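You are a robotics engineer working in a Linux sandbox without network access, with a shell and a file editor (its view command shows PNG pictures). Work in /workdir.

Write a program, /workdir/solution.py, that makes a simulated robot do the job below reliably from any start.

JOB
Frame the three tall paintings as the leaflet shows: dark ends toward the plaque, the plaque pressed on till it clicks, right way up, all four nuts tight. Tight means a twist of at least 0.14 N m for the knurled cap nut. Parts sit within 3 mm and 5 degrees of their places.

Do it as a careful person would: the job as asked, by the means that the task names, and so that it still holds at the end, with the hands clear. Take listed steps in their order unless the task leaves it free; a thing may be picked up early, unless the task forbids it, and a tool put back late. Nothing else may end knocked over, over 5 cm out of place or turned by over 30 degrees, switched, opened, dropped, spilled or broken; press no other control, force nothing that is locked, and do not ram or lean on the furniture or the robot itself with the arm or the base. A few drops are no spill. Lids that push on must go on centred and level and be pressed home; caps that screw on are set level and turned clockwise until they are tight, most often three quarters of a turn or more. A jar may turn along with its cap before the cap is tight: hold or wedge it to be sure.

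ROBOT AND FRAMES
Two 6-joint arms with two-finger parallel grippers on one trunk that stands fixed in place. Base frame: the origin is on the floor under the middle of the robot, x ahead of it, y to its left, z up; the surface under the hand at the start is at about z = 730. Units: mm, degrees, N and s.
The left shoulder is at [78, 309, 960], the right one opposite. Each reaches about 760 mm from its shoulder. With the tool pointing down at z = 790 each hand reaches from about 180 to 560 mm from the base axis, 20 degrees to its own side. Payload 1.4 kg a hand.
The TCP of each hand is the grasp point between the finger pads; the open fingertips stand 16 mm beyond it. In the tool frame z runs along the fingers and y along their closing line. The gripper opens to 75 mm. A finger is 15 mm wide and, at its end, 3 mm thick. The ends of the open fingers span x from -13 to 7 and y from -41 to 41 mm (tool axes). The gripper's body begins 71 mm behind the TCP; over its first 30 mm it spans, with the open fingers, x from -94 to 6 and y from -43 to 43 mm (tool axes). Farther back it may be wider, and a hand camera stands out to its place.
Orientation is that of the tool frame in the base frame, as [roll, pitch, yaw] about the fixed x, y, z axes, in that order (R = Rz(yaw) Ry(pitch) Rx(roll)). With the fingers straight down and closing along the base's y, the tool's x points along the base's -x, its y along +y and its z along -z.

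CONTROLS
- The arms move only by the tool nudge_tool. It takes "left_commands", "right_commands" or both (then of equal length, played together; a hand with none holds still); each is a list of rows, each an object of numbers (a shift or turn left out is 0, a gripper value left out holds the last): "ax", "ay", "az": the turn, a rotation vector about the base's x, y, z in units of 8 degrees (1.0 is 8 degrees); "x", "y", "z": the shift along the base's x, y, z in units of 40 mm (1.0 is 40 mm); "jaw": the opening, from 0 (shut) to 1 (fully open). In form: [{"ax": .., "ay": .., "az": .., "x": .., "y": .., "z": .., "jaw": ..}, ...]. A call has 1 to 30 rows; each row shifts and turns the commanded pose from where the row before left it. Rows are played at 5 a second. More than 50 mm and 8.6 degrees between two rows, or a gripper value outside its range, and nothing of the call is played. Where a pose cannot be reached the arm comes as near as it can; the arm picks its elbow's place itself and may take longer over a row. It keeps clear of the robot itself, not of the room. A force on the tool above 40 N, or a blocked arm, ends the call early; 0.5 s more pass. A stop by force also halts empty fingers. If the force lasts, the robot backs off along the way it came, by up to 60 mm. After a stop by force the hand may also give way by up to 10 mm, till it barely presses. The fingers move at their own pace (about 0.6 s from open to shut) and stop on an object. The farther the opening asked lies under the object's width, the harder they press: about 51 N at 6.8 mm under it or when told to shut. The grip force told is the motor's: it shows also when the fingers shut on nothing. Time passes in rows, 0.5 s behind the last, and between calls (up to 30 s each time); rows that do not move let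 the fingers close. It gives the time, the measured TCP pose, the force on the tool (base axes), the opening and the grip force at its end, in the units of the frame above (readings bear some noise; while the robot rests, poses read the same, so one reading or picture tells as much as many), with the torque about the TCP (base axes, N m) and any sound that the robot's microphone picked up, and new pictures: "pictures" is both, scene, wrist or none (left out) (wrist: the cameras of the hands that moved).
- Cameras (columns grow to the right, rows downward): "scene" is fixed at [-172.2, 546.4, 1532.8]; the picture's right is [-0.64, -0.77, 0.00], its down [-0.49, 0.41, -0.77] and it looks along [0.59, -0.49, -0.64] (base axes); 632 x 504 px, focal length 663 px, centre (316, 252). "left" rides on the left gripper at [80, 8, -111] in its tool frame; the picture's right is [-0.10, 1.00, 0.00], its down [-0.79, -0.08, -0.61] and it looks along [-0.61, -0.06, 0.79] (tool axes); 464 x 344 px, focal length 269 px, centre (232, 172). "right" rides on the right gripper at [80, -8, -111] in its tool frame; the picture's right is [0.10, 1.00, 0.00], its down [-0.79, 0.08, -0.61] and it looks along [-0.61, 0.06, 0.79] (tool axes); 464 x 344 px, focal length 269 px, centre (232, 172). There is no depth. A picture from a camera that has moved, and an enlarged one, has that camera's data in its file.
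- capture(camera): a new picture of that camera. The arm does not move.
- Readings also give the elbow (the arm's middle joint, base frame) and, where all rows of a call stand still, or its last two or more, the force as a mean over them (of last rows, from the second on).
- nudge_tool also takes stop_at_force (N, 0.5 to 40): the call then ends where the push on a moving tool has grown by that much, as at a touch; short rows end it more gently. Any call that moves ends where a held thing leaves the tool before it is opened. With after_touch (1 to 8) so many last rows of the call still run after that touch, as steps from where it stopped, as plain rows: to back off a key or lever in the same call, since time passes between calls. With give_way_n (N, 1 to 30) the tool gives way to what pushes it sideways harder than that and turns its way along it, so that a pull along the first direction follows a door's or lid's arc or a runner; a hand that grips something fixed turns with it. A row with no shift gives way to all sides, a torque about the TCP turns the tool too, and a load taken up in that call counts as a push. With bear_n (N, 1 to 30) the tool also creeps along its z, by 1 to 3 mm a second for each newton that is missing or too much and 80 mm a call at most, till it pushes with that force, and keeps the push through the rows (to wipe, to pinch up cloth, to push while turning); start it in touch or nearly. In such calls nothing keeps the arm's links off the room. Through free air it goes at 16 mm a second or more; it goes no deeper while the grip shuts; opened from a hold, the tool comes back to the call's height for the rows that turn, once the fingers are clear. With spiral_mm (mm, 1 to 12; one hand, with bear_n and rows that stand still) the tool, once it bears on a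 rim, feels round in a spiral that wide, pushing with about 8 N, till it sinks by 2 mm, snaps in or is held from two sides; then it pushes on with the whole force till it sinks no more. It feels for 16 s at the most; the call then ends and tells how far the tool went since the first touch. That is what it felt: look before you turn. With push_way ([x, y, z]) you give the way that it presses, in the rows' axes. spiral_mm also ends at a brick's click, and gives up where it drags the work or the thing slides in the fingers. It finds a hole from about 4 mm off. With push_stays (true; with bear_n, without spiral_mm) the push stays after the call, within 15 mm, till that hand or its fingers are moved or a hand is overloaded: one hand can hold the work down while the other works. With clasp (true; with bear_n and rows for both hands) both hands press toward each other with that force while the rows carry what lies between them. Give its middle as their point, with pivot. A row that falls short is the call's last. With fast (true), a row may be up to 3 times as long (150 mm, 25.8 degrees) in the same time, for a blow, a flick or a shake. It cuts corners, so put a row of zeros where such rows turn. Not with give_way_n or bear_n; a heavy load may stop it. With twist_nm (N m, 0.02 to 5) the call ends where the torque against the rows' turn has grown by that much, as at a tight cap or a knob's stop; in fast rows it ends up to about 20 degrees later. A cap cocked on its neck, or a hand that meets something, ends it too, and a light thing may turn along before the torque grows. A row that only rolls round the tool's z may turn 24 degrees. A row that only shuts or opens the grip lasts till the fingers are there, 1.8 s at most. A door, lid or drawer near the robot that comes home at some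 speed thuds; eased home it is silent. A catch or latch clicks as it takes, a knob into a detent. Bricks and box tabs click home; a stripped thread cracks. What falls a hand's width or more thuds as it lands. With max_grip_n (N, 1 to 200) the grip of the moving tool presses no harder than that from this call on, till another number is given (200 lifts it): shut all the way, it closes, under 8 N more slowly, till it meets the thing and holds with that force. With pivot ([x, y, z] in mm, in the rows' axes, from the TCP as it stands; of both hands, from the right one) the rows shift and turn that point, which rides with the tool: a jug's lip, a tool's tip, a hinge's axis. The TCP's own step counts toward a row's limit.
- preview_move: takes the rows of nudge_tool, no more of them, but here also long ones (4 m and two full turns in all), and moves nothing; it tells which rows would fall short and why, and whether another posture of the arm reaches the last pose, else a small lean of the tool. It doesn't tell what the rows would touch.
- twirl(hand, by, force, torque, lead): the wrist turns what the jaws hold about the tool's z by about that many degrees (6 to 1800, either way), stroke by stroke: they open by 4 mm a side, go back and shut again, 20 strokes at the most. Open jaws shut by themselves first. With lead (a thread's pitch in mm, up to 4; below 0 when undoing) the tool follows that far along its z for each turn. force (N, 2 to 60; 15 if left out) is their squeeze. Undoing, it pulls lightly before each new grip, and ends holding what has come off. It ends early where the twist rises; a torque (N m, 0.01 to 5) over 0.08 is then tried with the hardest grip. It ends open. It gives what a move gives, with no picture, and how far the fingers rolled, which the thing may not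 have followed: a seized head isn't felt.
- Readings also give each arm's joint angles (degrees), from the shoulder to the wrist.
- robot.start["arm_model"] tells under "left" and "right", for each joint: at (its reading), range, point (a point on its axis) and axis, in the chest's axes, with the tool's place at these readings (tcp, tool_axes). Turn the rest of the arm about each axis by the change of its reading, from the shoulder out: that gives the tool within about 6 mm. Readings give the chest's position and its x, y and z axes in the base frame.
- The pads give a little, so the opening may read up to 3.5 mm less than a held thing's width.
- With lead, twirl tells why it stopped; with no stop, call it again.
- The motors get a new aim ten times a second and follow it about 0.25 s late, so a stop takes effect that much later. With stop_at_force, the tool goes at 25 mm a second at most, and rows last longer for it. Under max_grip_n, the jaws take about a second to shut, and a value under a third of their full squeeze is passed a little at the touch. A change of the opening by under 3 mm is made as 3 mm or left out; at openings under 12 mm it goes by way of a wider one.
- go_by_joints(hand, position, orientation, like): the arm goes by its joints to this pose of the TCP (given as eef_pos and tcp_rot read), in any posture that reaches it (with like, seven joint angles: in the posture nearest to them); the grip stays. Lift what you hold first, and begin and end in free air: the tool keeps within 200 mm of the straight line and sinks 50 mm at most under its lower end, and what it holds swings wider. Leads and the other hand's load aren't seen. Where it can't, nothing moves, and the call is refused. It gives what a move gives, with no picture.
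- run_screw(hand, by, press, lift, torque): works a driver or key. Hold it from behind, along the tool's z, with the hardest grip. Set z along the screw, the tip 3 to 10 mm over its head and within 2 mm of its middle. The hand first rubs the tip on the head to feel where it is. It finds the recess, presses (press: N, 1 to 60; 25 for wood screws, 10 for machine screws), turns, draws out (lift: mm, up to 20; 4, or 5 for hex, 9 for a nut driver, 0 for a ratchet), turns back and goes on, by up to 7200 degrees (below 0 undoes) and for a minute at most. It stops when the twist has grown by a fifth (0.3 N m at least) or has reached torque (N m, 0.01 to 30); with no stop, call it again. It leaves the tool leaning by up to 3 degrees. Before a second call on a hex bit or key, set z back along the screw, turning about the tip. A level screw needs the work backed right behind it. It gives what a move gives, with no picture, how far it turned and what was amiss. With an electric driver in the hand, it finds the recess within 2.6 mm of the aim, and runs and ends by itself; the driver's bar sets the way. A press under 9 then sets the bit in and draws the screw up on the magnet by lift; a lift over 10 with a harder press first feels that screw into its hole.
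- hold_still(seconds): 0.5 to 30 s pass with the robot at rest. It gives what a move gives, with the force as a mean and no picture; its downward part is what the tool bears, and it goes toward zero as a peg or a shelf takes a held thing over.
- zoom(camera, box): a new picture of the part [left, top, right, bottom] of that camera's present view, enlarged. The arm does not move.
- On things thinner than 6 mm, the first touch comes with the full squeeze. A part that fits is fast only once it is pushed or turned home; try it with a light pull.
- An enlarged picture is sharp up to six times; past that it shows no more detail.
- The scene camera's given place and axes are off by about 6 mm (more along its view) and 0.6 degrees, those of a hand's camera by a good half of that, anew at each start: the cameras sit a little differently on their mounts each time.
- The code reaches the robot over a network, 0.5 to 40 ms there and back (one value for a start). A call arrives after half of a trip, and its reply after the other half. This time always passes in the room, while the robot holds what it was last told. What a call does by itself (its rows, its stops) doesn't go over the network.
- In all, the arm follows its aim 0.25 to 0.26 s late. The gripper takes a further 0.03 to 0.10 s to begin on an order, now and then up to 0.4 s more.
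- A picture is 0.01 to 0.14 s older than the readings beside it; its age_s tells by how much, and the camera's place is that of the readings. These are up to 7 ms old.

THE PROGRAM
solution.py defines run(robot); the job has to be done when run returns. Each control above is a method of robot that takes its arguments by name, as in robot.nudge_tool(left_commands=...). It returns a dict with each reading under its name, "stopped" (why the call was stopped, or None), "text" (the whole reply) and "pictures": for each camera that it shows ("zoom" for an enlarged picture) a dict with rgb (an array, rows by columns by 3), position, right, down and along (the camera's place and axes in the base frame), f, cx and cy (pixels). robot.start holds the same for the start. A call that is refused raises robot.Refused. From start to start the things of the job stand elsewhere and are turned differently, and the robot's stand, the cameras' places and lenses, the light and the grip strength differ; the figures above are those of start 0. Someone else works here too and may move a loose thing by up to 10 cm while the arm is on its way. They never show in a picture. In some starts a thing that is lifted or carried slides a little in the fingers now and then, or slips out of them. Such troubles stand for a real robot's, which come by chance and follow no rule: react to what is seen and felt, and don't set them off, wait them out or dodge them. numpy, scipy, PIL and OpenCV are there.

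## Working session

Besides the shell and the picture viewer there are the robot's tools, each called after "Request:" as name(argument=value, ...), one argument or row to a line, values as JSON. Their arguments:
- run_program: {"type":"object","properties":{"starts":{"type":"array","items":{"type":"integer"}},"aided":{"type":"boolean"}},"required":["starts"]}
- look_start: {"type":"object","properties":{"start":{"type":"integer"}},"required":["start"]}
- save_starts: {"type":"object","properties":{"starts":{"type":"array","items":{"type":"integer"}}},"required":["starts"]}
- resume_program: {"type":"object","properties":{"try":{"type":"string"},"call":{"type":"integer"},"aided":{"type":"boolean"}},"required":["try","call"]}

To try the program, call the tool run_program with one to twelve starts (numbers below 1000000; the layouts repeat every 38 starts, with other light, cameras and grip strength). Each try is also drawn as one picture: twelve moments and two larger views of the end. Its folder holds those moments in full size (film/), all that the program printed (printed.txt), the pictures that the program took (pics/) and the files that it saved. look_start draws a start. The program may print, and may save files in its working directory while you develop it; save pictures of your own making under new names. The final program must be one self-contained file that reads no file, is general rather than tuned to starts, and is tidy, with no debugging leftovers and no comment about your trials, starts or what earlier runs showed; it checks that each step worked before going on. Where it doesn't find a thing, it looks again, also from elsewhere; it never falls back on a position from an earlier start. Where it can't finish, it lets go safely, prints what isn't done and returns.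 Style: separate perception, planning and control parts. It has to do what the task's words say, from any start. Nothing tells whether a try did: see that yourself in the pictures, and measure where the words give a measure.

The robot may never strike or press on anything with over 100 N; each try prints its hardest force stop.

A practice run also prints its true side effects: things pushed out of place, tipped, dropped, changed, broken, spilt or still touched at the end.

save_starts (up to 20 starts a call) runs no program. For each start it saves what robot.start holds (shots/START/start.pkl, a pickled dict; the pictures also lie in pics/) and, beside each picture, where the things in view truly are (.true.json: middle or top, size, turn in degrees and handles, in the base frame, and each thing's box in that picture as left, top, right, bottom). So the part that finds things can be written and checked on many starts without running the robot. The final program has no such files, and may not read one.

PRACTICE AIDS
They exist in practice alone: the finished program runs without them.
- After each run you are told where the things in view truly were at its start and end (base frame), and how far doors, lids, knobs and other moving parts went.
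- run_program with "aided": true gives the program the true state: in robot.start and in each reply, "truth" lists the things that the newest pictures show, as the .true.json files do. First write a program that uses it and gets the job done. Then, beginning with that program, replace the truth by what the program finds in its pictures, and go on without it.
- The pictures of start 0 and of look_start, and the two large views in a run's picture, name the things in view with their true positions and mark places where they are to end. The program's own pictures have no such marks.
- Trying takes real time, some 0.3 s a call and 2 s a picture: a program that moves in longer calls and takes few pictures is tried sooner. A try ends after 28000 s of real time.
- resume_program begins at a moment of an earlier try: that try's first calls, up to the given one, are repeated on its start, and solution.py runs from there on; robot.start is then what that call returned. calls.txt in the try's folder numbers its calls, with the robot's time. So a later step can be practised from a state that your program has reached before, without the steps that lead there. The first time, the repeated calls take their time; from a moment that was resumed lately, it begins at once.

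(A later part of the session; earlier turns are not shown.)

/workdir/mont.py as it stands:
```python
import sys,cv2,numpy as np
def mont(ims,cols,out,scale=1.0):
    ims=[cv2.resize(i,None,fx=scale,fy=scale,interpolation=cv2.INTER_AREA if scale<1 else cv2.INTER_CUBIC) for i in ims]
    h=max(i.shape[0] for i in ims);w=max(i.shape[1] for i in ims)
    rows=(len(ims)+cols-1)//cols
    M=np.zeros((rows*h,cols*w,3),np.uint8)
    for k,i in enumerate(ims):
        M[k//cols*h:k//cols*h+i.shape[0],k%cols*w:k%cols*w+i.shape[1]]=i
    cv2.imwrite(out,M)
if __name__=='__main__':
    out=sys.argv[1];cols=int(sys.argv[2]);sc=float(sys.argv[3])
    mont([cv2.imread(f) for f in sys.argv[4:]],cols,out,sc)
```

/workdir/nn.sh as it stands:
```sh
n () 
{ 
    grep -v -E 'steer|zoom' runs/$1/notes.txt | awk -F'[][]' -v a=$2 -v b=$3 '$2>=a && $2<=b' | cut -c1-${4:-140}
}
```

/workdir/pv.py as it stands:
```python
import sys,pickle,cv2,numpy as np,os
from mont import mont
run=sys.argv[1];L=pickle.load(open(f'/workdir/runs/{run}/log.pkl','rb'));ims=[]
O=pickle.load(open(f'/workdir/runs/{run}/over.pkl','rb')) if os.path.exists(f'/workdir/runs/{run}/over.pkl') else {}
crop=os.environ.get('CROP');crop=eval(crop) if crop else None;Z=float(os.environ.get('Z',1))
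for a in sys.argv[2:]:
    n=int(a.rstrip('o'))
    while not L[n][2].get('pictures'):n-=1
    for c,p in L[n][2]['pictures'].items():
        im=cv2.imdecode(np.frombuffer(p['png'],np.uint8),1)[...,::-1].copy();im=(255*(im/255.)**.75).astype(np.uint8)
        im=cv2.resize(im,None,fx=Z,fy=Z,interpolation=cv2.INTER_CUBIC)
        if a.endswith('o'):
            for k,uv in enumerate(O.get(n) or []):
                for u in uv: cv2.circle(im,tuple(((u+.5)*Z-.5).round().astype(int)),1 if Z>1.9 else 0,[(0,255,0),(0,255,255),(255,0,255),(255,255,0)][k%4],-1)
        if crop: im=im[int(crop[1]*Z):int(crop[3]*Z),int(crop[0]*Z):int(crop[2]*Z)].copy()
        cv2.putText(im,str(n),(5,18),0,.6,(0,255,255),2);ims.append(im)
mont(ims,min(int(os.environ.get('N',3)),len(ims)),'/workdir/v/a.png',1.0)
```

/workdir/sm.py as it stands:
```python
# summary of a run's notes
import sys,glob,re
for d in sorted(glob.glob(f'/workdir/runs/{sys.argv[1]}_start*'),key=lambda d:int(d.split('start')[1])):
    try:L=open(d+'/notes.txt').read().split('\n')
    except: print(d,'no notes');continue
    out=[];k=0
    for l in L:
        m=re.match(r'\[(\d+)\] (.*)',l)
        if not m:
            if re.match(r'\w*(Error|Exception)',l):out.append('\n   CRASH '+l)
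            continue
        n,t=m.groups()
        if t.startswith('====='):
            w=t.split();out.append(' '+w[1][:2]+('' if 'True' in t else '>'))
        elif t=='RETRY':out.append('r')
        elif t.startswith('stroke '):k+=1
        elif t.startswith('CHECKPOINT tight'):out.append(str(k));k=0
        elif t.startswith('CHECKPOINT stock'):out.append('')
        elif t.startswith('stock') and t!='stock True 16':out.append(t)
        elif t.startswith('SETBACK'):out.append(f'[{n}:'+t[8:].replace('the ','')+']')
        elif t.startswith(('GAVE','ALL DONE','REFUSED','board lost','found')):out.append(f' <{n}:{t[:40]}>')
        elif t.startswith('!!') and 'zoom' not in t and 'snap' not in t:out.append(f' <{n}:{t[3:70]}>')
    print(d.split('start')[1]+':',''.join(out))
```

Request:
run_program(
  starts=[114,115,116,117,118,119,120,121,122,123,124,125],
)

```text
start 114: the program ran to its end; ended at 2841 s after 2046 calls; force stops 0; side effects: none; picture: runs/037_start114/film.png
truly, at the start (base frame, mm): frame back board middle [431.0, -132.0, 752.0], turned -97.0 degrees; mounting cleat middle [363.0, -321.0, 745.0], turned -74.0 degrees; tall orange painting middle [500.0, -410.0, 746.0], turned -90.0 degrees; mounting cleat middle [352.0, -384.0, 745.0], turned -90.0 degrees; tall pink painting middle [500.0, -492.0, 746.0], turned -90.0 degrees; mounting cleat middle [352.0, -450.0, 745.0], turned -90.0 degrees; tall blue painting middle [500.0, -328.0, 746.0], turned -90.0 degrees; long frame rail middle [440.0, 267.0, 750.0], turned -4.0 degrees; short frame rail middle [433.0, 171.0, 750.0], turned -4.0 degrees; long frame rail middle [437.0, 219.0, 750.0], turned -4.0 degrees; short frame rail middle [430.0, 124.0,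 750.0], turned -4.0 degrees; title plaque middle [352.0, -508.0, 745.0], turned 0.0 degrees; knurled cap nut middle [284.0, 129.0, 739.0], turned 74.0 degrees; knurled cap nut middle [399.0, 69.0, 746.0], turned -94.0 degrees; knurled cap nut middle [453.0, 65.0, 746.0], turned -94.0 degrees; knurled cap nut middle [506.0, 36.0, 746.0], turned 78.0 degrees
truly, at the end (base frame, mm): frame back board middle [392.0, -141.0, 752.0], turned -96.0 degrees; tall orange painting middle [408.0, -79.0, 755.0], turned -96.0 degrees; tall pink painting middle [403.0, -143.0, 755.0], turned -96.0 degrees; tall blue painting middle [394.0, -206.0, 755.0], turned -96.0 degrees; long frame rail middle [303.0, -131.0, 753.0], turned -97.0 degrees; short frame rail middle [404.0, -32.0, 753.0], turned -6.0 degrees; long frame rail middle [482.0, -151.0, 753.0], turned -96.0 degrees; short frame rail middle [380.0, -250.0, 753.0], turned -6.0 degrees; knurled cap nut middle [291.0, -240.0, 773.0], turned 168.0 degrees; knurled cap nut middle [315.0, -22.0, 773.0], turned -11.0 degrees; knurled cap nut middle [494.0, -42.0, 773.0], turned -89.0 degrees; knurled cap nut middle [469.0, -260.0, 773.0], turned 89.0 degrees; canvas board middle [430.0, -410.0, 734.0], turned -90.0 degrees; frame rail board middle [433.0, 162.0, 734.0], turned -94.0 degrees; red tea towel middle [677.0, -565.0, 748.0], its own corners [[714.0, -529.0, 731.0], [626.0, -496.0, 754.0], [590.0, -537.0, 733.0], [682.0, -694.0, 731.0]], 33% lying open

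start 115: the program ran to its end; ended at 2877 s after 2132 calls; force stops 0; side effects: none; picture: runs/037_start115/film.png
truly, at the start (base frame, mm): frame back board middle [410.0, 28.0, 752.0], turned -15.0 degrees; mounting cleat middle [352.0, -168.0, 745.0], turned -90.0 degrees; tall orange painting middle [500.0, -260.0, 746.0], turned -90.0 degrees; mounting cleat middle [352.0, -234.0, 745.0], turned -90.0 degrees; tall pink painting middle [500.0, -342.0, 746.0], turned -90.0 degrees; mounting cleat middle [352.0, -300.0, 745.0], turned -90.0 degrees; tall blue painting middle [500.0, -178.0, 746.0], turned -90.0 degrees; long frame rail middle [410.0, 438.0, 750.0], turned 7.0 degrees; short frame rail middle [422.0, 343.0, 750.0], turned 7.0 degrees; long frame rail middle [416.0, 390.0, 750.0], turned 7.0 degrees; short frame rail middle [427.0, 295.0, 750.0], turned 7.0 degrees; title plaque middle [303.0, -364.0, 745.0], turned -24.0 degrees; knurled cap nut middle [292.0, 206.0, 742.0], turned 94.0 degrees; knurled cap nut middle [389.0, 233.0, 746.0], turned 4.0 degrees; knurled cap nut middle [446.0, 222.0, 746.0], turned 174.0 degrees; knurled cap nut middle [510.0, 230.0, 746.0], turned -137.0 degrees
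truly, at the end (base frame, mm): frame back board middle [384.0, 33.0, 752.0], turned -2.0 degrees; tall blue painting middle [448.0, 40.0, 755.0], turned -2.0 degrees; long frame rail middle [382.0, -57.0, 753.0], turned -2.0 degrees; short frame rail middle [274.0, 36.0, 753.0], turned -92.0 degrees; long frame rail middle [387.0, 123.0, 753.0], turned -2.0 degrees; short frame rail middle [494.0, 31.0, 753.0], turned -92.0 degrees; knurled cap nut middle [277.0, 126.0, 773.0], turned 23.0 degrees; knurled cap nut middle [492.0, -60.0, 773.0], turned -147.0 degrees; knurled cap nut middle [497.0, 120.0, 773.0], turned -91.0 degrees; frame rail board middle [423.0, 333.0, 734.0], turned -83.0 degrees; canvas board middle [430.0, -260.0, 734.0], turned -90.0 degrees; red tea towel middle [677.0, -415.0, 748.0], its own corners [[714.0, -379.0, 731.0], [626.0, -346.0, 754.0], [590.0, -387.0, 733.0], [682.0, -544.0, 731.0]], 33% lying open
Trying again: the cleat is no longer where it was
Trying again: the nut isn't seen on its stud

start 116: the program ran to its end; ended at 2992 s after 2180 calls; force stops 0; side effects: none; picture: runs/037_start116/film.png
truly, at the start (base frame, mm): frame back board middle [570.0, 22.0, 752.0], turned 97.0 degrees; mounting cleat middle [460.0, -165.0, 745.0], turned 84.0 degrees; tall orange painting middle [599.0, -258.0, 746.0], turned -89.0 degrees; mounting cleat middle [407.0, -246.0, 745.0], turned 94.0 degrees; tall pink painting middle [600.0, -340.0, 746.0], turned -89.0 degrees; mounting cleat middle [452.0, -300.0, 745.0], turned -89.0 degrees; tall blue painting middle [598.0, -176.0, 746.0], turned -89.0 degrees; long frame rail middle [531.0, 413.0, 750.0], turned 1.0 degrees; short frame rail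 middle [533.0, 317.0, 750.0], turned 1.0 degrees; long frame rail middle [532.0, 365.0, 750.0], turned 1.0 degrees; short frame rail middle [377.0, 245.0, 742.0], turned -89.0 degrees; title plaque middle [452.0, -358.0, 745.0], turned 1.0 degrees; knurled cap nut middle [426.0, 183.0, 746.0], turned -77.0 degrees; knurled cap nut middle [507.0, 211.0, 746.0], turned -89.0 degrees; knurled cap nut middle [561.0, 212.0, 746.0], turned -89.0 degrees; knurled cap nut middle [615.0, 213.0, 746.0], turned -89.0 degrees
truly, at the end (base frame, mm): frame back board middle [432.0, 29.0, 752.0], turned 91.0 degrees; tall orange painting middle [422.0, -36.0, 755.0], turned 90.0 degrees; tall pink painting middle [421.0, 28.0, 755.0], turned 90.0 degrees; tall blue painting middle [421.0, 92.0, 755.0], turned 90.0 degrees; long frame rail middle [522.0, 29.0, 753.0], turned -90.0 degrees; short frame rail middle [434.0, -81.0, 753.0], turned 1.0 degrees; long frame rail middle [342.0, 28.0, 753.0], turned -89.0 degrees; short frame rail middle [431.0, 138.0, 753.0], turned 1.0 degrees; title plaque middle [498.0, 29.0, 748.0], turned 91.0 degrees; knurled cap nut middle [341.0, 138.0, 773.0], turned -52.0 degrees; knurled cap nut middle [523.0, -81.0, 773.0], turned -55.0 degrees; knurled cap nut middle [343.0, -82.0, 773.0], turned -120.0 degrees; knurled cap nut middle [521.0, 139.0, 773.0], turned -117.0 degrees; frame rail board middle [533.0, 307.0, 734.0], turned -89.0 degrees; canvas board middle [529.0, -259.0, 734.0], turned -89.0 degrees

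start 117: the program ran to its end; ended at 2683 s after 1949 calls; force stops 0; side effects: none; picture: runs/037_start117/film.png
truly, at the start (base frame, mm): frame back board middle [373.0, -89.0, 752.0], turned -87.0 degrees; mounting cleat middle [302.0, -268.0, 745.0], turned -90.0 degrees; tall orange painting middle [450.0, -360.0, 746.0], turned -90.0 degrees; mounting cleat middle [302.0, -334.0, 745.0], turned -90.0 degrees; tall pink painting middle [450.0, -442.0, 746.0], turned -90.0 degrees; mounting cleat middle [302.0, -400.0, 745.0], turned -90.0 degrees; tall blue painting middle [450.0, -278.0, 746.0], turned -90.0 degrees; long frame rail middle [409.0, 319.0, 750.0], turned -2.0 degrees; short frame rail middle [374.0, 232.0, 750.0], turned -1.0 degrees; long frame rail middle [375.0, 280.0, 750.0], turned -1.0 degrees; short frame rail middle [454.0, 169.0, 750.0], turned 3.0 degrees; title plaque middle [320.0, -475.0, 745.0], turned 16.0 degrees; knurled cap nut middle [260.0, 148.0, 746.0], turned -34.0 degrees; knurled cap nut middle [330.0, 111.0, 746.0], turned 56.0 degrees; knurled cap nut middle [400.0, 127.0, 746.0], turned -91.0 degrees; knurled cap nut middle [454.0, 126.0, 746.0], turned -91.0 degrees
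truly, at the end (base frame, mm): frame back board middle [381.0, -46.0, 752.0], turned -86.0 degrees; tall orange painting middle [386.0, 18.0, 755.0], turned -86.0 degrees; tall pink painting middle [392.0, -46.0, 755.0], turned -86.0 degrees; tall blue painting middle [395.0, -109.0, 755.0], turned -86.0 degrees; long frame rail middle [291.0, -51.0, 753.0], turned -86.0 degrees; short frame rail middle [373.0, 64.0, 753.0], turned 4.0 degrees; long frame rail middle [471.0, -39.0, 753.0], turned -86.0 degrees; short frame rail middle [389.0, -155.0, 753.0], turned -176.0 degrees; title plaque middle [315.0, -50.0, 748.0], turned -86.0 degrees; knurled cap nut middle [299.0, -162.0, 773.0], turned -84.0 degrees; knurled cap nut middle [283.0, 58.0, 773.0], turned -17.0 degrees; knurled cap nut middle [463.0, 70.0, 773.0], turned -40.0 degrees; knurled cap nut middle [478.0, -149.0, 773.0], turned -112.0 degrees; canvas board middle [380.0, -360.0, 734.0], turned -90.0 degrees; frame rail board middle [374.0, 222.0, 734.0], turned -91.0 degrees; red tea towel middle [627.0, -515.0, 748.0], its own corners [[664.0, -479.0, 731.0], [576.0, -446.0, 754.0], [540.0, -487.0, 733.0], [632.0, -644.0, 731.0]], 33% lying open

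start 118: the program ran to its end; ended at 2807 s after 1990 calls; force stops 0; side effects: none; picture: runs/037_start118/film.png
truly, at the start (base frame, mm): frame back board middle [534.0, 28.0, 752.0], turned 86.0 degrees; mounting cleat middle [402.0, -168.0, 745.0], turned -90.0 degrees; tall orange painting middle [550.0, -260.0, 746.0], turned -90.0 degrees; mounting cleat middle [402.0, -234.0, 745.0], turned -90.0 degrees; tall pink painting middle [550.0, -342.0, 746.0], turned -90.0 degrees; mounting cleat middle [402.0, -300.0, 745.0], turned -90.0 degrees; tall blue painting middle [550.0, -178.0, 746.0], turned -90.0 degrees; long frame rail middle [422.0, 417.0, 750.0], turned -1.0 degrees; short frame rail middle [480.0, 315.0, 750.0], turned 0.0 degrees; long frame rail middle [480.0, 363.0, 750.0], turned 0.0 degrees; short frame rail middle [480.0, 267.0, 750.0], turned 0.0 degrees; title plaque middle [436.0, -366.0, 745.0], turned 4.0 degrees; knurled cap nut middle [318.0, 290.0, 738.0], turned 160.0 degrees; knurled cap nut middle [453.0, 210.0, 746.0], turned -90.0 degrees; knurled cap nut middle [509.0, 182.0, 746.0], turned -118.0 degrees; knurled cap nut middle [568.0, 219.0, 746.0], turned 135.0 degrees
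truly, at the end (base frame, mm): frame back board middle [396.0, 28.0, 752.0], turned 88.0 degrees; tall orange painting middle [383.0, -36.0, 755.0], turned 87.0 degrees; tall pink painting middle [385.0, 28.0, 755.0], turned 87.0 degrees; tall blue painting middle [388.0, 91.0, 755.0], turned 87.0 degrees; long frame rail middle [486.0, 24.0, 753.0], turned -92.0 degrees; short frame rail middle [391.0, -82.0, 753.0], turned -3.0 degrees; long frame rail middle [306.0, 32.0, 753.0], turned -92.0 degrees; short frame rail middle [400.0, 137.0, 753.0], turned -3.0 degrees; title plaque middle [462.0, 25.0, 748.0], turned 87.0 degrees; knurled cap nut middle [311.0, 141.0, 773.0], turned -131.0 degrees; knurled cap nut middle [481.0, -86.0, 773.0], turned -87.0 degrees; knurled cap nut middle [491.0, 134.0, 773.0], turned -77.0 degrees; frame rail board middle [480.0, 305.0, 734.0], turned -90.0 degrees; canvas board middle [480.0, -260.0, 734.0], turned -90.0 degrees
Trying again: the cleat is no longer where it was

start 119: the program ran to its end; ended at 2781 s after 2041 calls; force stops 0; side effects: none; picture: runs/037_start119/film.png
truly, at the start (base frame, mm): frame back board middle [536.0, -42.0, 752.0], turned -93.0 degrees; mounting cleat middle [452.0, -218.0, 745.0], turned -90.0 degrees; tall orange painting middle [600.0, -310.0, 746.0], turned -90.0 degrees; mounting cleat middle [452.0, -284.0, 745.0], turned -90.0 degrees; tall pink painting middle [600.0, -392.0, 746.0], turned -90.0 degrees; mounting cleat middle [452.0, -350.0, 745.0], turned -90.0 degrees; tall blue painting middle [600.0, -228.0, 746.0], turned -90.0 degrees; long frame rail middle [546.0, 347.0, 750.0], turned -1.0 degrees; short frame rail middle [560.0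, 290.0, 750.0], turned 4.0 degrees; long frame rail middle [367.0, 233.0, 742.0], turned 94.0 degrees; short frame rail middle [543.0, 203.0, 750.0], turned -1.0 degrees; title plaque middle [452.0, -408.0, 745.0], turned 0.0 degrees; knurled cap nut middle [420.0, 234.0, 746.0], turned 105.0 degrees; knurled cap nut middle [498.0, 161.0, 746.0], turned -154.0 degrees; knurled cap nut middle [568.0, 155.0, 746.0], turned 30.0 degrees; knurled cap nut middle [623.0, 144.0, 746.0], turned -91.0 degrees
truly, at the end (base frame, mm): frame back board middle [420.0, -43.0, 752.0], turned -95.0 degrees; tall orange painting middle [435.0, 19.0, 755.0], turned -95.0 degrees; tall pink painting middle [431.0, -45.0, 755.0], turned -95.0 degrees; tall blue painting middle [425.0, -107.0, 755.0], turned -95.0 degrees; long frame rail middle [331.0, -36.0, 753.0], turned -95.0 degrees; short frame rail middle [429.0, 66.0, 753.0], turned -5.0 degrees; long frame rail middle [511.0, -50.0, 753.0], turned 85.0 degrees; short frame rail middle [412.0, -152.0, 753.0], turned -5.0 degrees; title plaque middle [355.0, -38.0, 748.0], turned -94.0 degrees; knurled cap nut middle [501.0, -160.0, 773.0], turned -124.0 degrees; knurled cap nut middle [519.0, 60.0, 773.0], turned 23.0 degrees; knurled cap nut middle [322.0, -145.0, 773.0], turned -165.0 degrees; canvas board middle [530.0, -310.0, 734.0], turned -90.0 degrees; frame rail board middle [544.0, 241.0, 734.0], turned -91.0 degrees

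start 120: the program ran to its end; ended at 3103 s after 2342 calls; force stops 0; side effects: none; picture: runs/037_start120/film.png
truly, at the start (base frame, mm): frame back board middle [504.0, -97.0, 752.0], turned -1.0 degrees; mounting cleat middle [431.0, -257.0, 745.0], turned -114.0 degrees; tall orange painting middle [600.0, -360.0, 746.0], turned -90.0 degrees; mounting cleat middle [452.0, -334.0, 745.0], turned -90.0 degrees; tall pink painting middle [600.0, -442.0, 746.0], turned -90.0 degrees; mounting cleat middle [452.0, -400.0, 745.0], turned -90.0 degrees; tall blue painting middle [600.0, -278.0, 746.0], turned -90.0 degrees; long frame rail middle [498.0, 325.0, 750.0], turned -4.0 degrees; short frame rail middle [534.0, 237.0, 750.0], turned -1.0 degrees; long frame rail middle [534.0, 285.0, 750.0], turned -1.0 degrees; short frame rail middle [533.0, 189.0, 750.0], turned -1.0 degrees; title plaque middle [452.0, -458.0, 745.0], turned 0.0 degrees; knurled cap nut middle [403.0, 219.0, 746.0], turned 72.0 degrees; knurled cap nut middle [506.0, 132.0, 746.0], turned -91.0 degrees; knurled cap nut middle [560.0, 131.0, 746.0], turned -91.0 degrees; knurled cap nut middle [601.0, 154.0, 746.0], turned 79.0 degrees
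truly, at the end (base frame, mm): frame back board middle [444.0, -101.0, 752.0], turned -4.0 degrees; tall orange painting middle [380.0, -87.0, 755.0], turned -4.0 degrees; tall pink painting middle [444.0, -90.0, 755.0], turned -4.0 degrees; tall blue painting middle [508.0, -96.0, 755.0], turned -4.0 degrees; long frame rail middle [437.0, -191.0, 753.0], turned -4.0 degrees; short frame rail middle [335.0, -93.0, 753.0], turned -94.0 degrees; long frame rail middle [451.0, -12.0, 753.0], turned -4.0 degrees; short frame rail middle [553.0, -109.0, 753.0], turned 86.0 degrees; title plaque middle [439.0, -167.0, 748.0], turned -4.0 degrees; knurled cap nut middle [340.0, -4.0, 773.0], turned 84.0 degrees; knurled cap nut middle [328.0, -183.0, 773.0], turned -91.0 degrees; knurled cap nut middle [560.0, -19.0, 773.0], turned -75.0 degrees; knurled cap nut middle [547.0, -199.0, 773.0], turned 48.0 degrees; canvas board middle [530.0, -360.0, 734.0], turned -90.0 degrees; frame rail board middle [534.0, 227.0, 734.0], turned -91.0 degrees

start 121: the program ran to its end; ended at 3038 s after 2230 calls; force stops 0; side effects: none; picture: runs/037_start121/film.png
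truly, at the start (base frame, mm): frame back board middle [576.0, -95.0, 752.0], turned -88.0 degrees; mounting cleat middle [405.0, -240.0, 745.0], turned 163.0 degrees; tall orange painting middle [600.0, -360.0, 746.0], turned -90.0 degrees; mounting cleat middle [452.0, -334.0, 745.0], turned -90.0 degrees; tall pink painting middle [600.0, -442.0, 746.0], turned -90.0 degrees; mounting cleat middle [452.0, -400.0, 745.0], turned -90.0 degrees; tall blue painting middle [600.0, -278.0, 746.0], turned -90.0 degrees; long frame rail middle [512.0, 342.0, 750.0], turned 3.0 degrees; short frame rail middle [430.0, 247.0, 750.0], turned -173.0 degrees; long frame rail middle [514.0, 294.0, 750.0], turned 3.0 degrees; short frame rail middle [518.0, 198.0, 750.0], turned 3.0 degrees; knurled cap nut middle [386.0, 175.0, 746.0], turned -160.0 degrees; knurled cap nut middle [491.0, 121.0, 746.0], turned -23.0 degrees; knurled cap nut middle [548.0, 123.0, 746.0], turned -175.0 degrees; knurled cap nut middle [609.0, 168.0, 746.0], turned 28.0 degrees; frame rail board middle [517.0, 236.0, 734.0], turned -87.0 degrees
truly, at the end (base frame, mm): frame back board middle [421.0, -82.0, 752.0], turned -92.0 degrees; tall orange painting middle [432.0, -19.0, 755.0], turned -92.0 degrees; mounting cleat middle [431.0, -82.0, 748.0], turned -91.0 degrees; tall pink painting middle [431.0, -82.0, 755.0], turned -92.0 degrees; tall blue painting middle [428.0, -146.0, 755.0], turned -92.0 degrees; long frame rail middle [330.0, -79.0, 753.0], turned -92.0 degrees; short frame rail middle [418.0, -191.0, 753.0], turned 178.0 degrees; long frame rail middle [510.0, -84.0, 753.0], turned 88.0 degrees; short frame rail middle [424.0, 28.0, 753.0], turned -2.0 degrees; title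 plaque middle [355.0, -80.0, 748.0], turned -92.0 degrees; knurled cap nut middle [334.0, 31.0, 773.0], turned -139.0 degrees; knurled cap nut middle [507.0, -195.0, 773.0], turned -60.0 degrees; knurled cap nut middle [514.0, 25.0, 773.0], turned 172.0 degrees; knurled cap nut middle [327.0, -189.0, 773.0], turned -23.0 degrees; canvas board middle [530.0, -360.0, 734.0], turned -90.0 degrees; frame rail board middle [517.0, 236.0, 734.0], turned -87.0 degrees
Trying again: the short rail is no longer where it was
Trying again: the short rail is no longer where it was

start 122: the program ran to its end; ended at 2696 s after 1988 calls; force stops 0; side effects: none; picture: runs/037_start122/film.png
truly, at the start (base frame, mm): frame back board middle [423.0, -17.0, 752.0], turned -93.0 degrees; mounting cleat middle [352.0, -218.0, 745.0], turned -90.0 degrees; tall orange painting middle [500.0, -310.0, 746.0], turned -90.0 degrees; mounting cleat middle [352.0, -284.0, 745.0], turned -90.0 degrees; tall pink painting middle [500.0, -416.0, 746.0], turned 21.0 degrees; mounting cleat middle [352.0, -350.0, 745.0], turned -90.0 degrees; tall blue painting middle [500.0, -228.0, 746.0], turned -90.0 degrees; long frame rail middle [430.0, 361.0, 750.0], turned 0.0 degrees; short frame rail middle [430.0, 265.0, 750.0], turned 0.0 degrees; long frame rail middle [389.0, 318.0, 750.0], turned 180.0 degrees; short frame rail middle [430.0, 217.0, 750.0], turned 0.0 degrees; title plaque middle [352.0, -408.0, 745.0], turned 0.0 degrees; knurled cap nut middle [275.0, 265.0, 738.0], turned -44.0 degrees; knurled cap nut middle [421.0, 168.0, 746.0], turned 44.0 degrees; knurled cap nut middle [457.0, 160.0, 746.0], turned -90.0 degrees; knurled cap nut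 middle [498.0, 135.0, 746.0], turned 179.0 degrees
truly, at the end (base frame, mm): frame back board middle [384.0, -15.0, 752.0], turned -91.0 degrees; tall orange painting middle [394.0, 48.0, 755.0], turned -91.0 degrees; tall pink painting middle [395.0, -16.0, 755.0], turned -91.0 degrees; tall blue painting middle [393.0, -80.0, 755.0], turned -91.0 degrees; long frame rail middle [294.0, -13.0, 753.0], turned -91.0 degrees; short frame rail middle [385.0, 95.0, 753.0], turned -1.0 degrees; long frame rail middle [474.0, -16.0, 753.0], turned 89.0 degrees; short frame rail middle [383.0, -124.0, 753.0], turned -1.0 degrees; title plaque middle [318.0, -14.0, 748.0], turned -92.0 degrees; knurled cap nut middle [292.0, -123.0, 773.0], turned -10.0 degrees; knurled cap nut middle [296.0, 97.0, 773.0], turned 62.0 degrees; knurled cap nut middle [476.0, 94.0, 773.0], turned -61.0 degrees; knurled cap nut middle [472.0, -126.0, 773.0], turned -37.0 degrees; canvas board middle [430.0, -310.0, 734.0], turned -90.0 degrees; frame rail board middle [432.0, 255.0, 734.0], turned -90.0 degrees; red tea towel middle [677.0, -465.0, 748.0], its own corners [[714.0, -429.0, 731.0], [626.0, -396.0, 754.0], [590.0, -437.0, 733.0], [682.0, -594.0, 731.0]], 33% lying open

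start 123: the program ran to its end; ended at 3127 s after 2265 calls; force stops 0; side effects: none; picture: runs/037_start123/film.png
truly, at the start (base frame, mm): frame back board middle [489.0, -106.0, 752.0], turned 177.0 degrees; mounting cleat middle [402.0, -268.0, 745.0], turned -90.0 degrees; tall orange painting middle [550.0, -360.0, 746.0], turned -90.0 degrees; mounting cleat middle [402.0, -334.0, 745.0], turned -90.0 degrees; tall pink painting middle [550.0, -442.0, 746.0], turned -90.0 degrees; mounting cleat middle [402.0, -400.0, 745.0], turned -90.0 degrees; tall blue painting middle [550.0, -278.0, 746.0], turned -90.0 degrees; long frame rail middle [418.0, 357.0, 739.0], turned -174.0 degrees; short frame rail middle [480.0, 215.0, 750.0], turned 0.0 degrees; long frame rail middle [480.0, 263.0, 750.0], turned 0.0 degrees; short frame rail middle [524.0, 161.0, 750.0], turned -174.0 degrees; title plaque middle [345.0, -462.0, 745.0], turned 67.0 degrees; knurled cap nut middle [354.0, 94.0, 746.0], turned 153.0 degrees; knurled cap nut middle [453.0, 110.0, 746.0], turned -90.0 degrees; knurled cap nut middle [494.0, 109.0, 746.0], turned -78.0 degrees; knurled cap nut middle [561.0, 110.0, 746.0], turned -90.0 degrees
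truly, at the end (base frame, mm): frame back board middle [403.0, -122.0, 752.0], turned -180.0 degrees; tall orange painting middle [467.0, -132.0, 755.0], turned -179.0 degrees; tall pink painting middle [404.0, -132.0, 755.0], turned -179.0 degrees; tall blue painting middle [339.0, -133.0, 755.0], turned -179.0 degrees; long frame rail middle [403.0, -31.0, 753.0], turned 0.0 degrees; short frame rail middle [513.0, -121.0, 753.0], turned 90.0 degrees; long frame rail middle [404.0, -212.0, 753.0], turned 0.0 degrees; short frame rail middle [294.0, -122.0, 753.0], turned 90.0 degrees; title plaque middle [403.0, -56.0, 748.0], turned -180.0 degrees; knurled cap nut middle [294.0, -212.0, 773.0], turned 21.0 degrees; knurled cap nut middle [293.0, -32.0, 773.0], turned -72.0 degrees; knurled cap nut middle [513.0, -31.0, 773.0], turned -30.0 degrees; knurled cap nut middle [514.0, -211.0, 773.0], turned 105.0 degrees; canvas board middle [480.0, -360.0, 734.0], turned -90.0 degrees; frame rail board middle [480.0, 205.0, 734.0], turned -90.0 degrees

start 124: the program ran to its end; ended at 2806 s after 2075 calls; force stops 0; side effects: none; picture: runs/037_start124/film.png
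truly, at the start (base frame, mm): frame back board middle [475.0, 10.0, 752.0], turned -85.0 degrees; mounting cleat middle [352.0, -168.0, 745.0], turned -90.0 degrees; tall orange painting middle [500.0, -260.0, 746.0], turned -90.0 degrees; mounting cleat middle [352.0, -234.0, 745.0], turned -90.0 degrees; tall pink painting middle [500.0, -342.0, 746.0], turned -90.0 degrees; mounting cleat middle [352.0, -300.0, 745.0], turned -90.0 degrees; tall blue painting middle [500.0, -178.0, 746.0], turned -90.0 degrees; long frame rail middle [389.0, 456.0, 739.0], turned -4.0 degrees; short frame rail middle [430.0, 315.0, 750.0], turned 0.0 degrees; long frame rail middle [430.0, 363.0, 750.0], turned 0.0 degrees; short frame rail middle [430.0, 267.0, 750.0], turned 0.0 degrees; title plaque middle [352.0, -358.0, 745.0], turned 0.0 degrees; knurled cap nut middle [270.0, 264.0, 738.0], turned -146.0 degrees; knurled cap nut middle [403.0, 210.0, 746.0], turned -90.0 degrees; knurled cap nut middle [439.0, 218.0, 746.0], turned -19.0 degrees; knurled cap nut middle [511.0, 210.0, 746.0], turned -90.0 degrees
truly, at the end (base frame, mm): frame back board middle [380.0, 10.0, 752.0], turned -87.0 degrees; tall orange painting middle [387.0, 73.0, 755.0], turned -87.0 degrees; tall pink painting middle [391.0, 10.0, 755.0], turned -87.0 degrees; tall blue painting middle [393.0, -54.0, 755.0], turned -87.0 degrees; long frame rail middle [290.0, 6.0, 753.0], turned -87.0 degrees; short frame rail middle [375.0, 119.0, 753.0], turned 3.0 degrees; long frame rail middle [471.0, 14.0, 753.0], turned -87.0 degrees; short frame rail middle [386.0, -100.0, 753.0], turned 3.0 degrees; title plaque middle [315.0, 7.0, 748.0], turned -88.0 degrees; knurled cap nut middle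 [285.0, 115.0, 773.0], turned 129.0 degrees; knurled cap nut middle [296.0, -104.0, 773.0], turned -55.0 degrees; knurled cap nut middle [465.0, 124.0, 773.0], turned -27.0 degrees; frame rail board middle [430.0, 305.0, 734.0], turned -90.0 degrees; canvas board middle [430.0, -260.0, 734.0], turned -90.0 degrees; red tea towel middle [678.0, -415.0, 748.0], its own corners [[714.0, -379.0, 731.0], [626.0, -345.0, 754.0], [590.0, -387.0, 733.0], [682.0, -544.0, 731.0]], 33% lying open

start 125: the program ran to its end; ended at 2741 s after 1973 calls; force stops 0; side effects: none; picture: runs/037_start125/film.png
truly, at the start (base frame, mm): frame back board middle [529.0, -75.0, 752.0], turned -106.0 degrees; mounting cleat middle [402.0, -268.0, 745.0], turned -90.0 degrees; tall orange painting middle [550.0, -360.0, 746.0], turned -90.0 degrees; mounting cleat middle [402.0, -334.0, 745.0], turned -90.0 degrees; tall pink painting middle [550.0, -442.0, 746.0], turned -90.0 degrees; mounting cleat middle [372.0, -383.0, 745.0], turned 90.0 degrees; tall blue painting middle [550.0, -278.0, 746.0], turned -90.0 degrees; long frame rail middle [497.0, 347.0, 750.0], turned -175.0 degrees; short frame rail middle [550.0, 242.0, 750.0], turned 9.0 degrees; long frame rail middle [493.0, 289.0, 750.0], turned 1.0 degrees; short frame rail middle [494.0, 193.0, 750.0], turned 1.0 degrees; title plaque middle [396.0, -468.0, 745.0], turned 98.0 degrees; knurled cap nut middle [331.0, 202.0, 738.0], turned -132.0 degrees; knurled cap nut middle [467.0, 136.0, 746.0], turned -89.0 degrees; knurled cap nut middle [521.0, 137.0, 746.0], turned -89.0 degrees; knurled cap nut middle [575.0, 137.0, 746.0], turned -89.0 degrees
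truly, at the end (base frame, mm): frame back board middle [389.0, -48.0, 752.0], turned -90.0 degrees; tall orange painting middle [398.0, 16.0, 755.0], turned -90.0 degrees; tall pink painting middle [400.0, -48.0, 755.0], turned -90.0 degrees; tall blue painting middle [398.0, -112.0, 755.0], turned -89.0 degrees; long frame rail middle [298.0, -48.0, 753.0], turned 90.0 degrees; short frame rail middle [388.0, 62.0, 753.0], turned 0.0 degrees; long frame rail middle [479.0, -48.0, 753.0], turned -90.0 degrees; short frame rail middle [389.0, -157.0, 753.0], turned 0.0 degrees; title plaque middle [323.0, -48.0, 748.0], turned -91.0 degrees; knurled cap nut middle [479.0, -158.0, 773.0], turned -154.0 degrees; knurled cap nut middle [479.0, 62.0, 773.0], turned -120.0 degrees; knurled cap nut middle [299.0, -158.0, 773.0], turned -118.0 degrees; canvas board middle [480.0, -360.0, 734.0], turned -90.0 degrees; frame rail board middle [493.0, 231.0, 734.0], turned -89.0 degrees
```

```bash
cd /workdir; python3 sm.py 037 | cut -c1-500; source nn.sh; a=$(grep "isn't seen" runs/037_start115/notes.txt | sed 's/^\[\([0-9]*\)\].*/\1/'); n 037_start115 $((a-45)) $((a+45)) 140; ls runs/037_start115/film
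```

```text
114:  cl <199:found cleat [ 359.63 -329.5   743.47] 1.> cl cl or pi bl pl> pl lo> lo lo sh sh nu11 nu11 nu12 nu> nu> nu11 <2046:ALL DONE []>
115:  cl cl cl[232:cleat is no longer where it was] <272:found cleat [ 342.38 -248.23  745.12] 1.> cl or pi bl plrrr lo lorr sh sh nu12 nu> nu[1315:nut isn't seen on its stud]12 nu12 nu12 <2132:ALL DONE []>
116:  sh> cl cl cl or> or pi> pi bl> bl <613:found plaque [ 490.93 -294.81  745.14] 1> pl> pl lo lor sh sh nu12 nu14 nu12 nur12 <2180:ALL DONE []>
117:  cl cl cl or pi bl pl> pl lo lo sh> sh sh nu> nu13 nu12 nu12 nu12 <1949:ALL DONE []>
118:  cl cl cl[240:cleat is no longer where it was] <277:found cleat [ 392.58 -210.92  744.53] 0.> cl or> or pi> pi bl> bl pl lo lo sh sh nu11 nu12 nu12 nu11 <1990:ALL DONE []>
119:  cl cl cl or pi bl pl> pl lo lo sh sh nu> nu12 nu12 nu <1737:nudge_tool stopped in row 4 (left hand): the held thing left the to>17 nu12 <2041:ALL DONE []>
120:  cl cl cl or pi bl pl lo lo> lo sh> sh sh nurrr <1420:nudge_tool stopped in row 4 (left hand): the held thing left the to>28 nu12 nu12 nu> nu12 <2342:ALL DONE []>
121:  cl> cl cl cl or pi bl pl> pl lo> lo lo sh> sh[790:short rail is no longer where it was] sh[815:short rail is no longer where it was] sh> sh sh nu> nu12 nu12 nu16 nu12 <2230:ALL DONE []>
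122:  cl cl cl or pi> pi bl pl> pl lo lo shr sh nu> nu12 nu11 nu12 nu12 <1988:ALL DONE []>
123:  clr cl cl or> or pi> pi bl> bl pl lo> lo lo> lo sh sh> sh nu12 nu19 nu> nu12 nu12 <2265:ALL DONE []>
124:  cl cl cl or pi bl pl> pl lo lo> lo sh sh nu> nu12 nu12 nu12 nu12 <2075:ALL DONE []>
125:  cl cl cl or pi bl pl lo lo sh> sh sh nu> nu12 nu12 nu11 nu12 <1973:ALL DONE []>
[1272] landed 0.55 [-0.78  0.25  6.2   2.13  0.66 -0.24] [-0.15 -1.71  1.41 -0.  ]
[1278] strokes right 190 0
[1290]    jumped nut 0.14 0.52 [ 0.12  2.92  1.33 -3.74  0.59 -0.02]
[1295] stroke 7.69 [0.06] 17.8 -0.64 [0. 0.]
[1307] stroke 6.93 [0.08] 17.4 -0.69 [-0.18 -0.  ]
[1315]    jumped board 0.51 0.58 [ 0.01  5.23 -1.12  0.07  0.16  0.21]
[1315] SETBACK the nut isn't seen on its stud
[1322]    jumped nut 0.21 0.54 [-2.24 -6.31  0.16  1.26  2.06 -0.05]
[1327] examine nut [275.93 -54.58 778.58] 2.42 1 0.49 0.5 3.03 [276.01 -53.64 769.18]
[1332] examine nut [276.22 -53.83 777.67] 1.92 2 0.54 0.54 1.73 [276.13 -53.93 769.7 ]
[1332] strokes left 190 0
[1350] stroke 3.6 [0.08] 17.0 -0.68 [0. 0.]
00_0s.png
01_46s.png
02_153s.png
03_245s.png
04_477s.png
05_733s.png
06_1007s.png
07_1241s.png
08_1694s.png
09_2085s.png
10_2708s.png
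11_2877s.png
```

View /workdir/runs/037_start115/film.png

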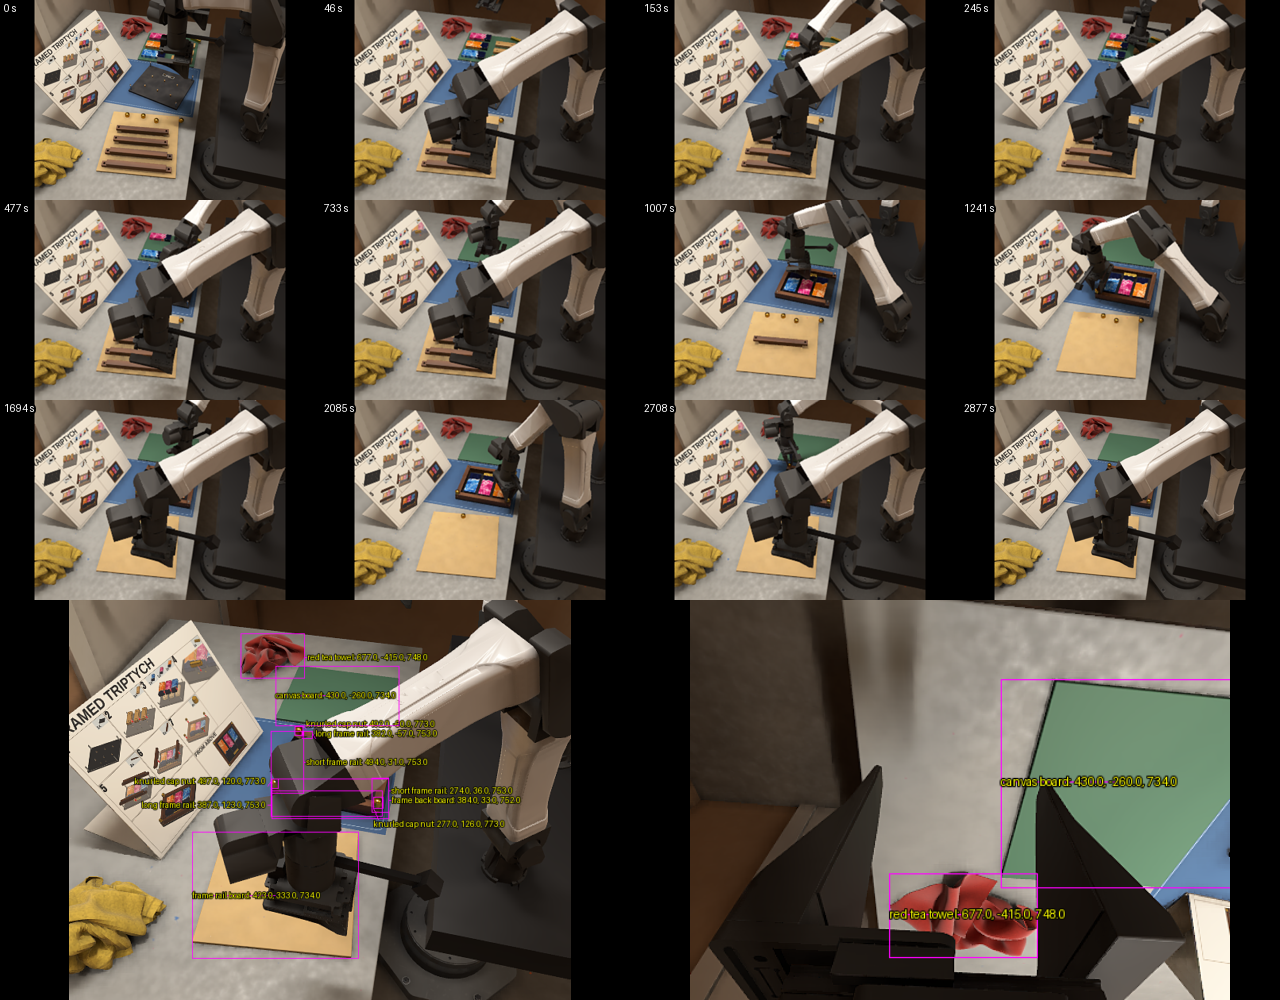

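```bash
cd /workdir && source nn.sh; n 037_start120 1020 1460 120 | grep -E 'stroke|landed|shaken|jumped|!!|=====' | head -50; n 037_start121 770 870 140
```

```text
[1020] stroke 5.34 [0.1] 17.9 -0.78 [0.43 0.47]
[1035] stroke 5.14 [0.08] 16.7 -0.83 [0.57 0.63]
[1051] stroke 4.94 [0.11] 17.4 -0.91 [0.43 0.57]
[1064] stroke 4.67 [0.09] 17.6 -0.99 [0.34 0.82]
[1080] stroke 4.43 [0.1] 17.9 -1.08 [0.25 0.82]
[1096] stroke 4.28 [0.08] 16.7 -1.15 [0.16 1.1 ]
[1112] stroke 4.11 [0.12] 16.9 -1.22 [0.18 1.32]
[1128] stroke 3.77 [0.09] 17.6 -1.27 [0.25 1.46]
[1141] stroke 3.67 [0.11] 17.9 -1.23 [0.42 1.47]
[1156] stroke 3.39 [0.1] 16.7 -1.34 [0.29 1.46]
[1171] stroke 3.24 [0.11] 16.9 -1.33 [0.27 1.59]
[1184] stroke 2.99 [0.11] 17.6 -1.44 [0.14 1.68]
[1197] stroke 2.81 [0.12] 17.9 -1.47 [0.07 1.72]
[1213] stroke 2.62 [0.07 0.1  0.06 0.08 0.09] 16.7 -1.39 [0.14 1.55]
[1231] stroke 2.46 [0.12 0.08 0.09 0.14 0.09] 16.9 -1.37 [0.16 1.4 ]
[1248] stroke 2.21 [0.08 0.11 0.08 0.13 0.07] 17.5 -1.55 [0.15 1.76]
[1264] stroke 2.02 [0.12 0.11 0.12 0.08 0.1 ] 17.9 -1.6 [0.18 1.95]
[1281] stroke 1.82 [0.09 0.12 0.05 0.1  0.1 ] 16.7 -1.58 [0.05 1.98]
[1297] stroke 1.61 [0.07 0.09 0.13 0.08 0.13] 16.7 -1.6 [0.13 1.68]
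[1317] stroke 1.37 [0.09 0.11 0.08 0.1  0.11] 16.8 -1.54 [0.24 1.78]
[1334] stroke 1.17 [0.11 0.08 0.13 0.07 0.08] 17.5 -1.74 [0.02 2.06]
[1352] stroke 1.02 [0.1  0.11 0.09 0.1  0.09] 17.9 -1.63 [0.14 1.99]
[1369] stroke 0.82 [0.08 0.1  0.1  0.1  0.07] 16.7 -1.7 [0.14 2.01]
[1385] stroke 0.64 [0.09 0.13 0.12 0.1  0.13] 16.7 -1.53 [0.28 1.66]
[1401] stroke 0.51 [0.1  0.1  0.18 0.36 0.18] 17.9 -1.59 [0.49 1.75]
[1420] !! nudge_tool stopped in row 4 (left hand): the held thing left the tool; the commanded pose is now the measured 
[1422] stroke 0.32 [0.42 0.35 0.05 0.26] 0.0 -1.51 [0.56 1.43]
[1439] ===== nut left True 1.82 33.0 -24 [ 329.84 -185.83  765.01] 0.08
[775] examine short rail [440.16  73.67 742.04] 0.15 1 0.84 0.87 0.9 [441.9   72.56 727.84]
[779] examine short rail [440.09  73.6  741.88] 0.08 2 0.84 0.85 0.51 [440.53  73.22 728.59]
[779]    ground short rail [ 0.12 -0.06 -0.04]
[779] ===== short rail right True 0.94 32.0 -16 [ 426.41 -193.33  740.22] 0.04
[788] follow 0.83 [-0.03 -0.06 -0.03  0.03 -0.04  0.02]
[790]    slid 11.89 26.1
[790] follow 0.4 [25.95  2.15 -0.73  0.6   0.19  0.02]
[790] SETBACK the short rail is no longer where it was
[801] examine short rail [466.64  75.36 741.07] 0.28 1 0.74 0.78 0.86 [467.26  73.91 730.38]
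[805] examine short rail [466.79  75.41 740.63] 0.07 2 0.67 0.68 2.52 [468.04  75.48 727.56]
[805]    ground short rail [1.37 0.06 0.04]
[805] ===== short rail right True 2.32 32.0 -16 [ 426.3  -193.25  740.25] 0.04
[809] follow 0.47 [-0.03  0.6  -0.24 -0.02 -0.02 -0.05]
[811] follow 0.46 [ 0.1   0.7  -0.26  0.09 -0.01 -0.03]
[815] follow 0.44 [ 0.11  0.72 -0.26  0.09 -0.01 -0.02]
[815] SETBACK the short rail is no longer where it was
[831] examine short rail [430.23 246.72 749.91] 0.13 1 0.71 0.74 1.01 [430.5  246.06 734.61]
[835] examine short rail [430.   246.74 749.93] 0.13 2 0.74 0.75 0.37 [429.37 246.76 737.98]
[835] ===== short rail left False 4.29 32.0 -16 [435.23 -83.12 763.24] 0.04
[839] follow 0.81 [ 0.   -0.1   0.03  0.01 -0.01  0.03]
[841] follow 0.79 [ 0.05 -0.21  0.04  0.02 -0.03  0.03]
[843] follow 0.84 [-0.   -0.24  0.03  0.05 -0.06  0.07]
[845] follow 0.86 [ 0.02 -0.15  0.03  0.08 -0.06  0.04]
[851] lifted 0.87  [-1.16 -1.1  -1.31  0.16]
[858] set down [-0.9   1.75  1.34 -0.06  0.16  0.1 ]
[868]    jumped short rail 0.52 0.71 [  2.67 -17.36  -1.85  -0.05   0.15  -0.1 ]
[868] examine short rail [432.97 -81.89 775.92] 0.69 1 0.76 0.74 102.0 [433.87 -71.92 776.19]
[868] ===== short rail right True 0.71 32.0 0 [ 426.01 -192.8   740.27] 0.04
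```

```bash
cd /workdir && python3 pv.py 037_start121 788o 790o 801o 805o 809o 815o; source nn.sh; n 037_start121 870 1010 140 | grep -E "examine|=====|slid|jumped"
```

```text
[927] examine short rail [468.29  58.23 741.14] 0.16 1 0.78 0.84 2.26 [467.31  60.94 726.58]
[931] examine short rail [468.36  58.23 741.08] 0.21 2 0.79 0.87 2.46 [467.29  61.48 726.16]
[935] examine short rail [467.44  57.78 741.22] 0.16 3 0.77 0.77 1.01 [466.62  58.13 729.07]
[935] ===== short rail left True 0.74 28.0 -8 [424.23  26.82 740.29] 0.05
[988] examine nut [491.67 119.87 746.19] 0.28 1 0.47 0.48 1.27 [492.39 120.67 736.59]
[993] examine nut [491.7  119.81 746.14] 0.32 2 0.48 0.5 2.3 [492.21 120.64 736.93]
[998] examine nut [491.69 119.72 746.16] 0.36 3 0.5 0.52 3.25 [491.11 120.61 738.68]
[998] ===== nut left False 2.48 33.0 0 [378.   72.  729.9] 0.0
```

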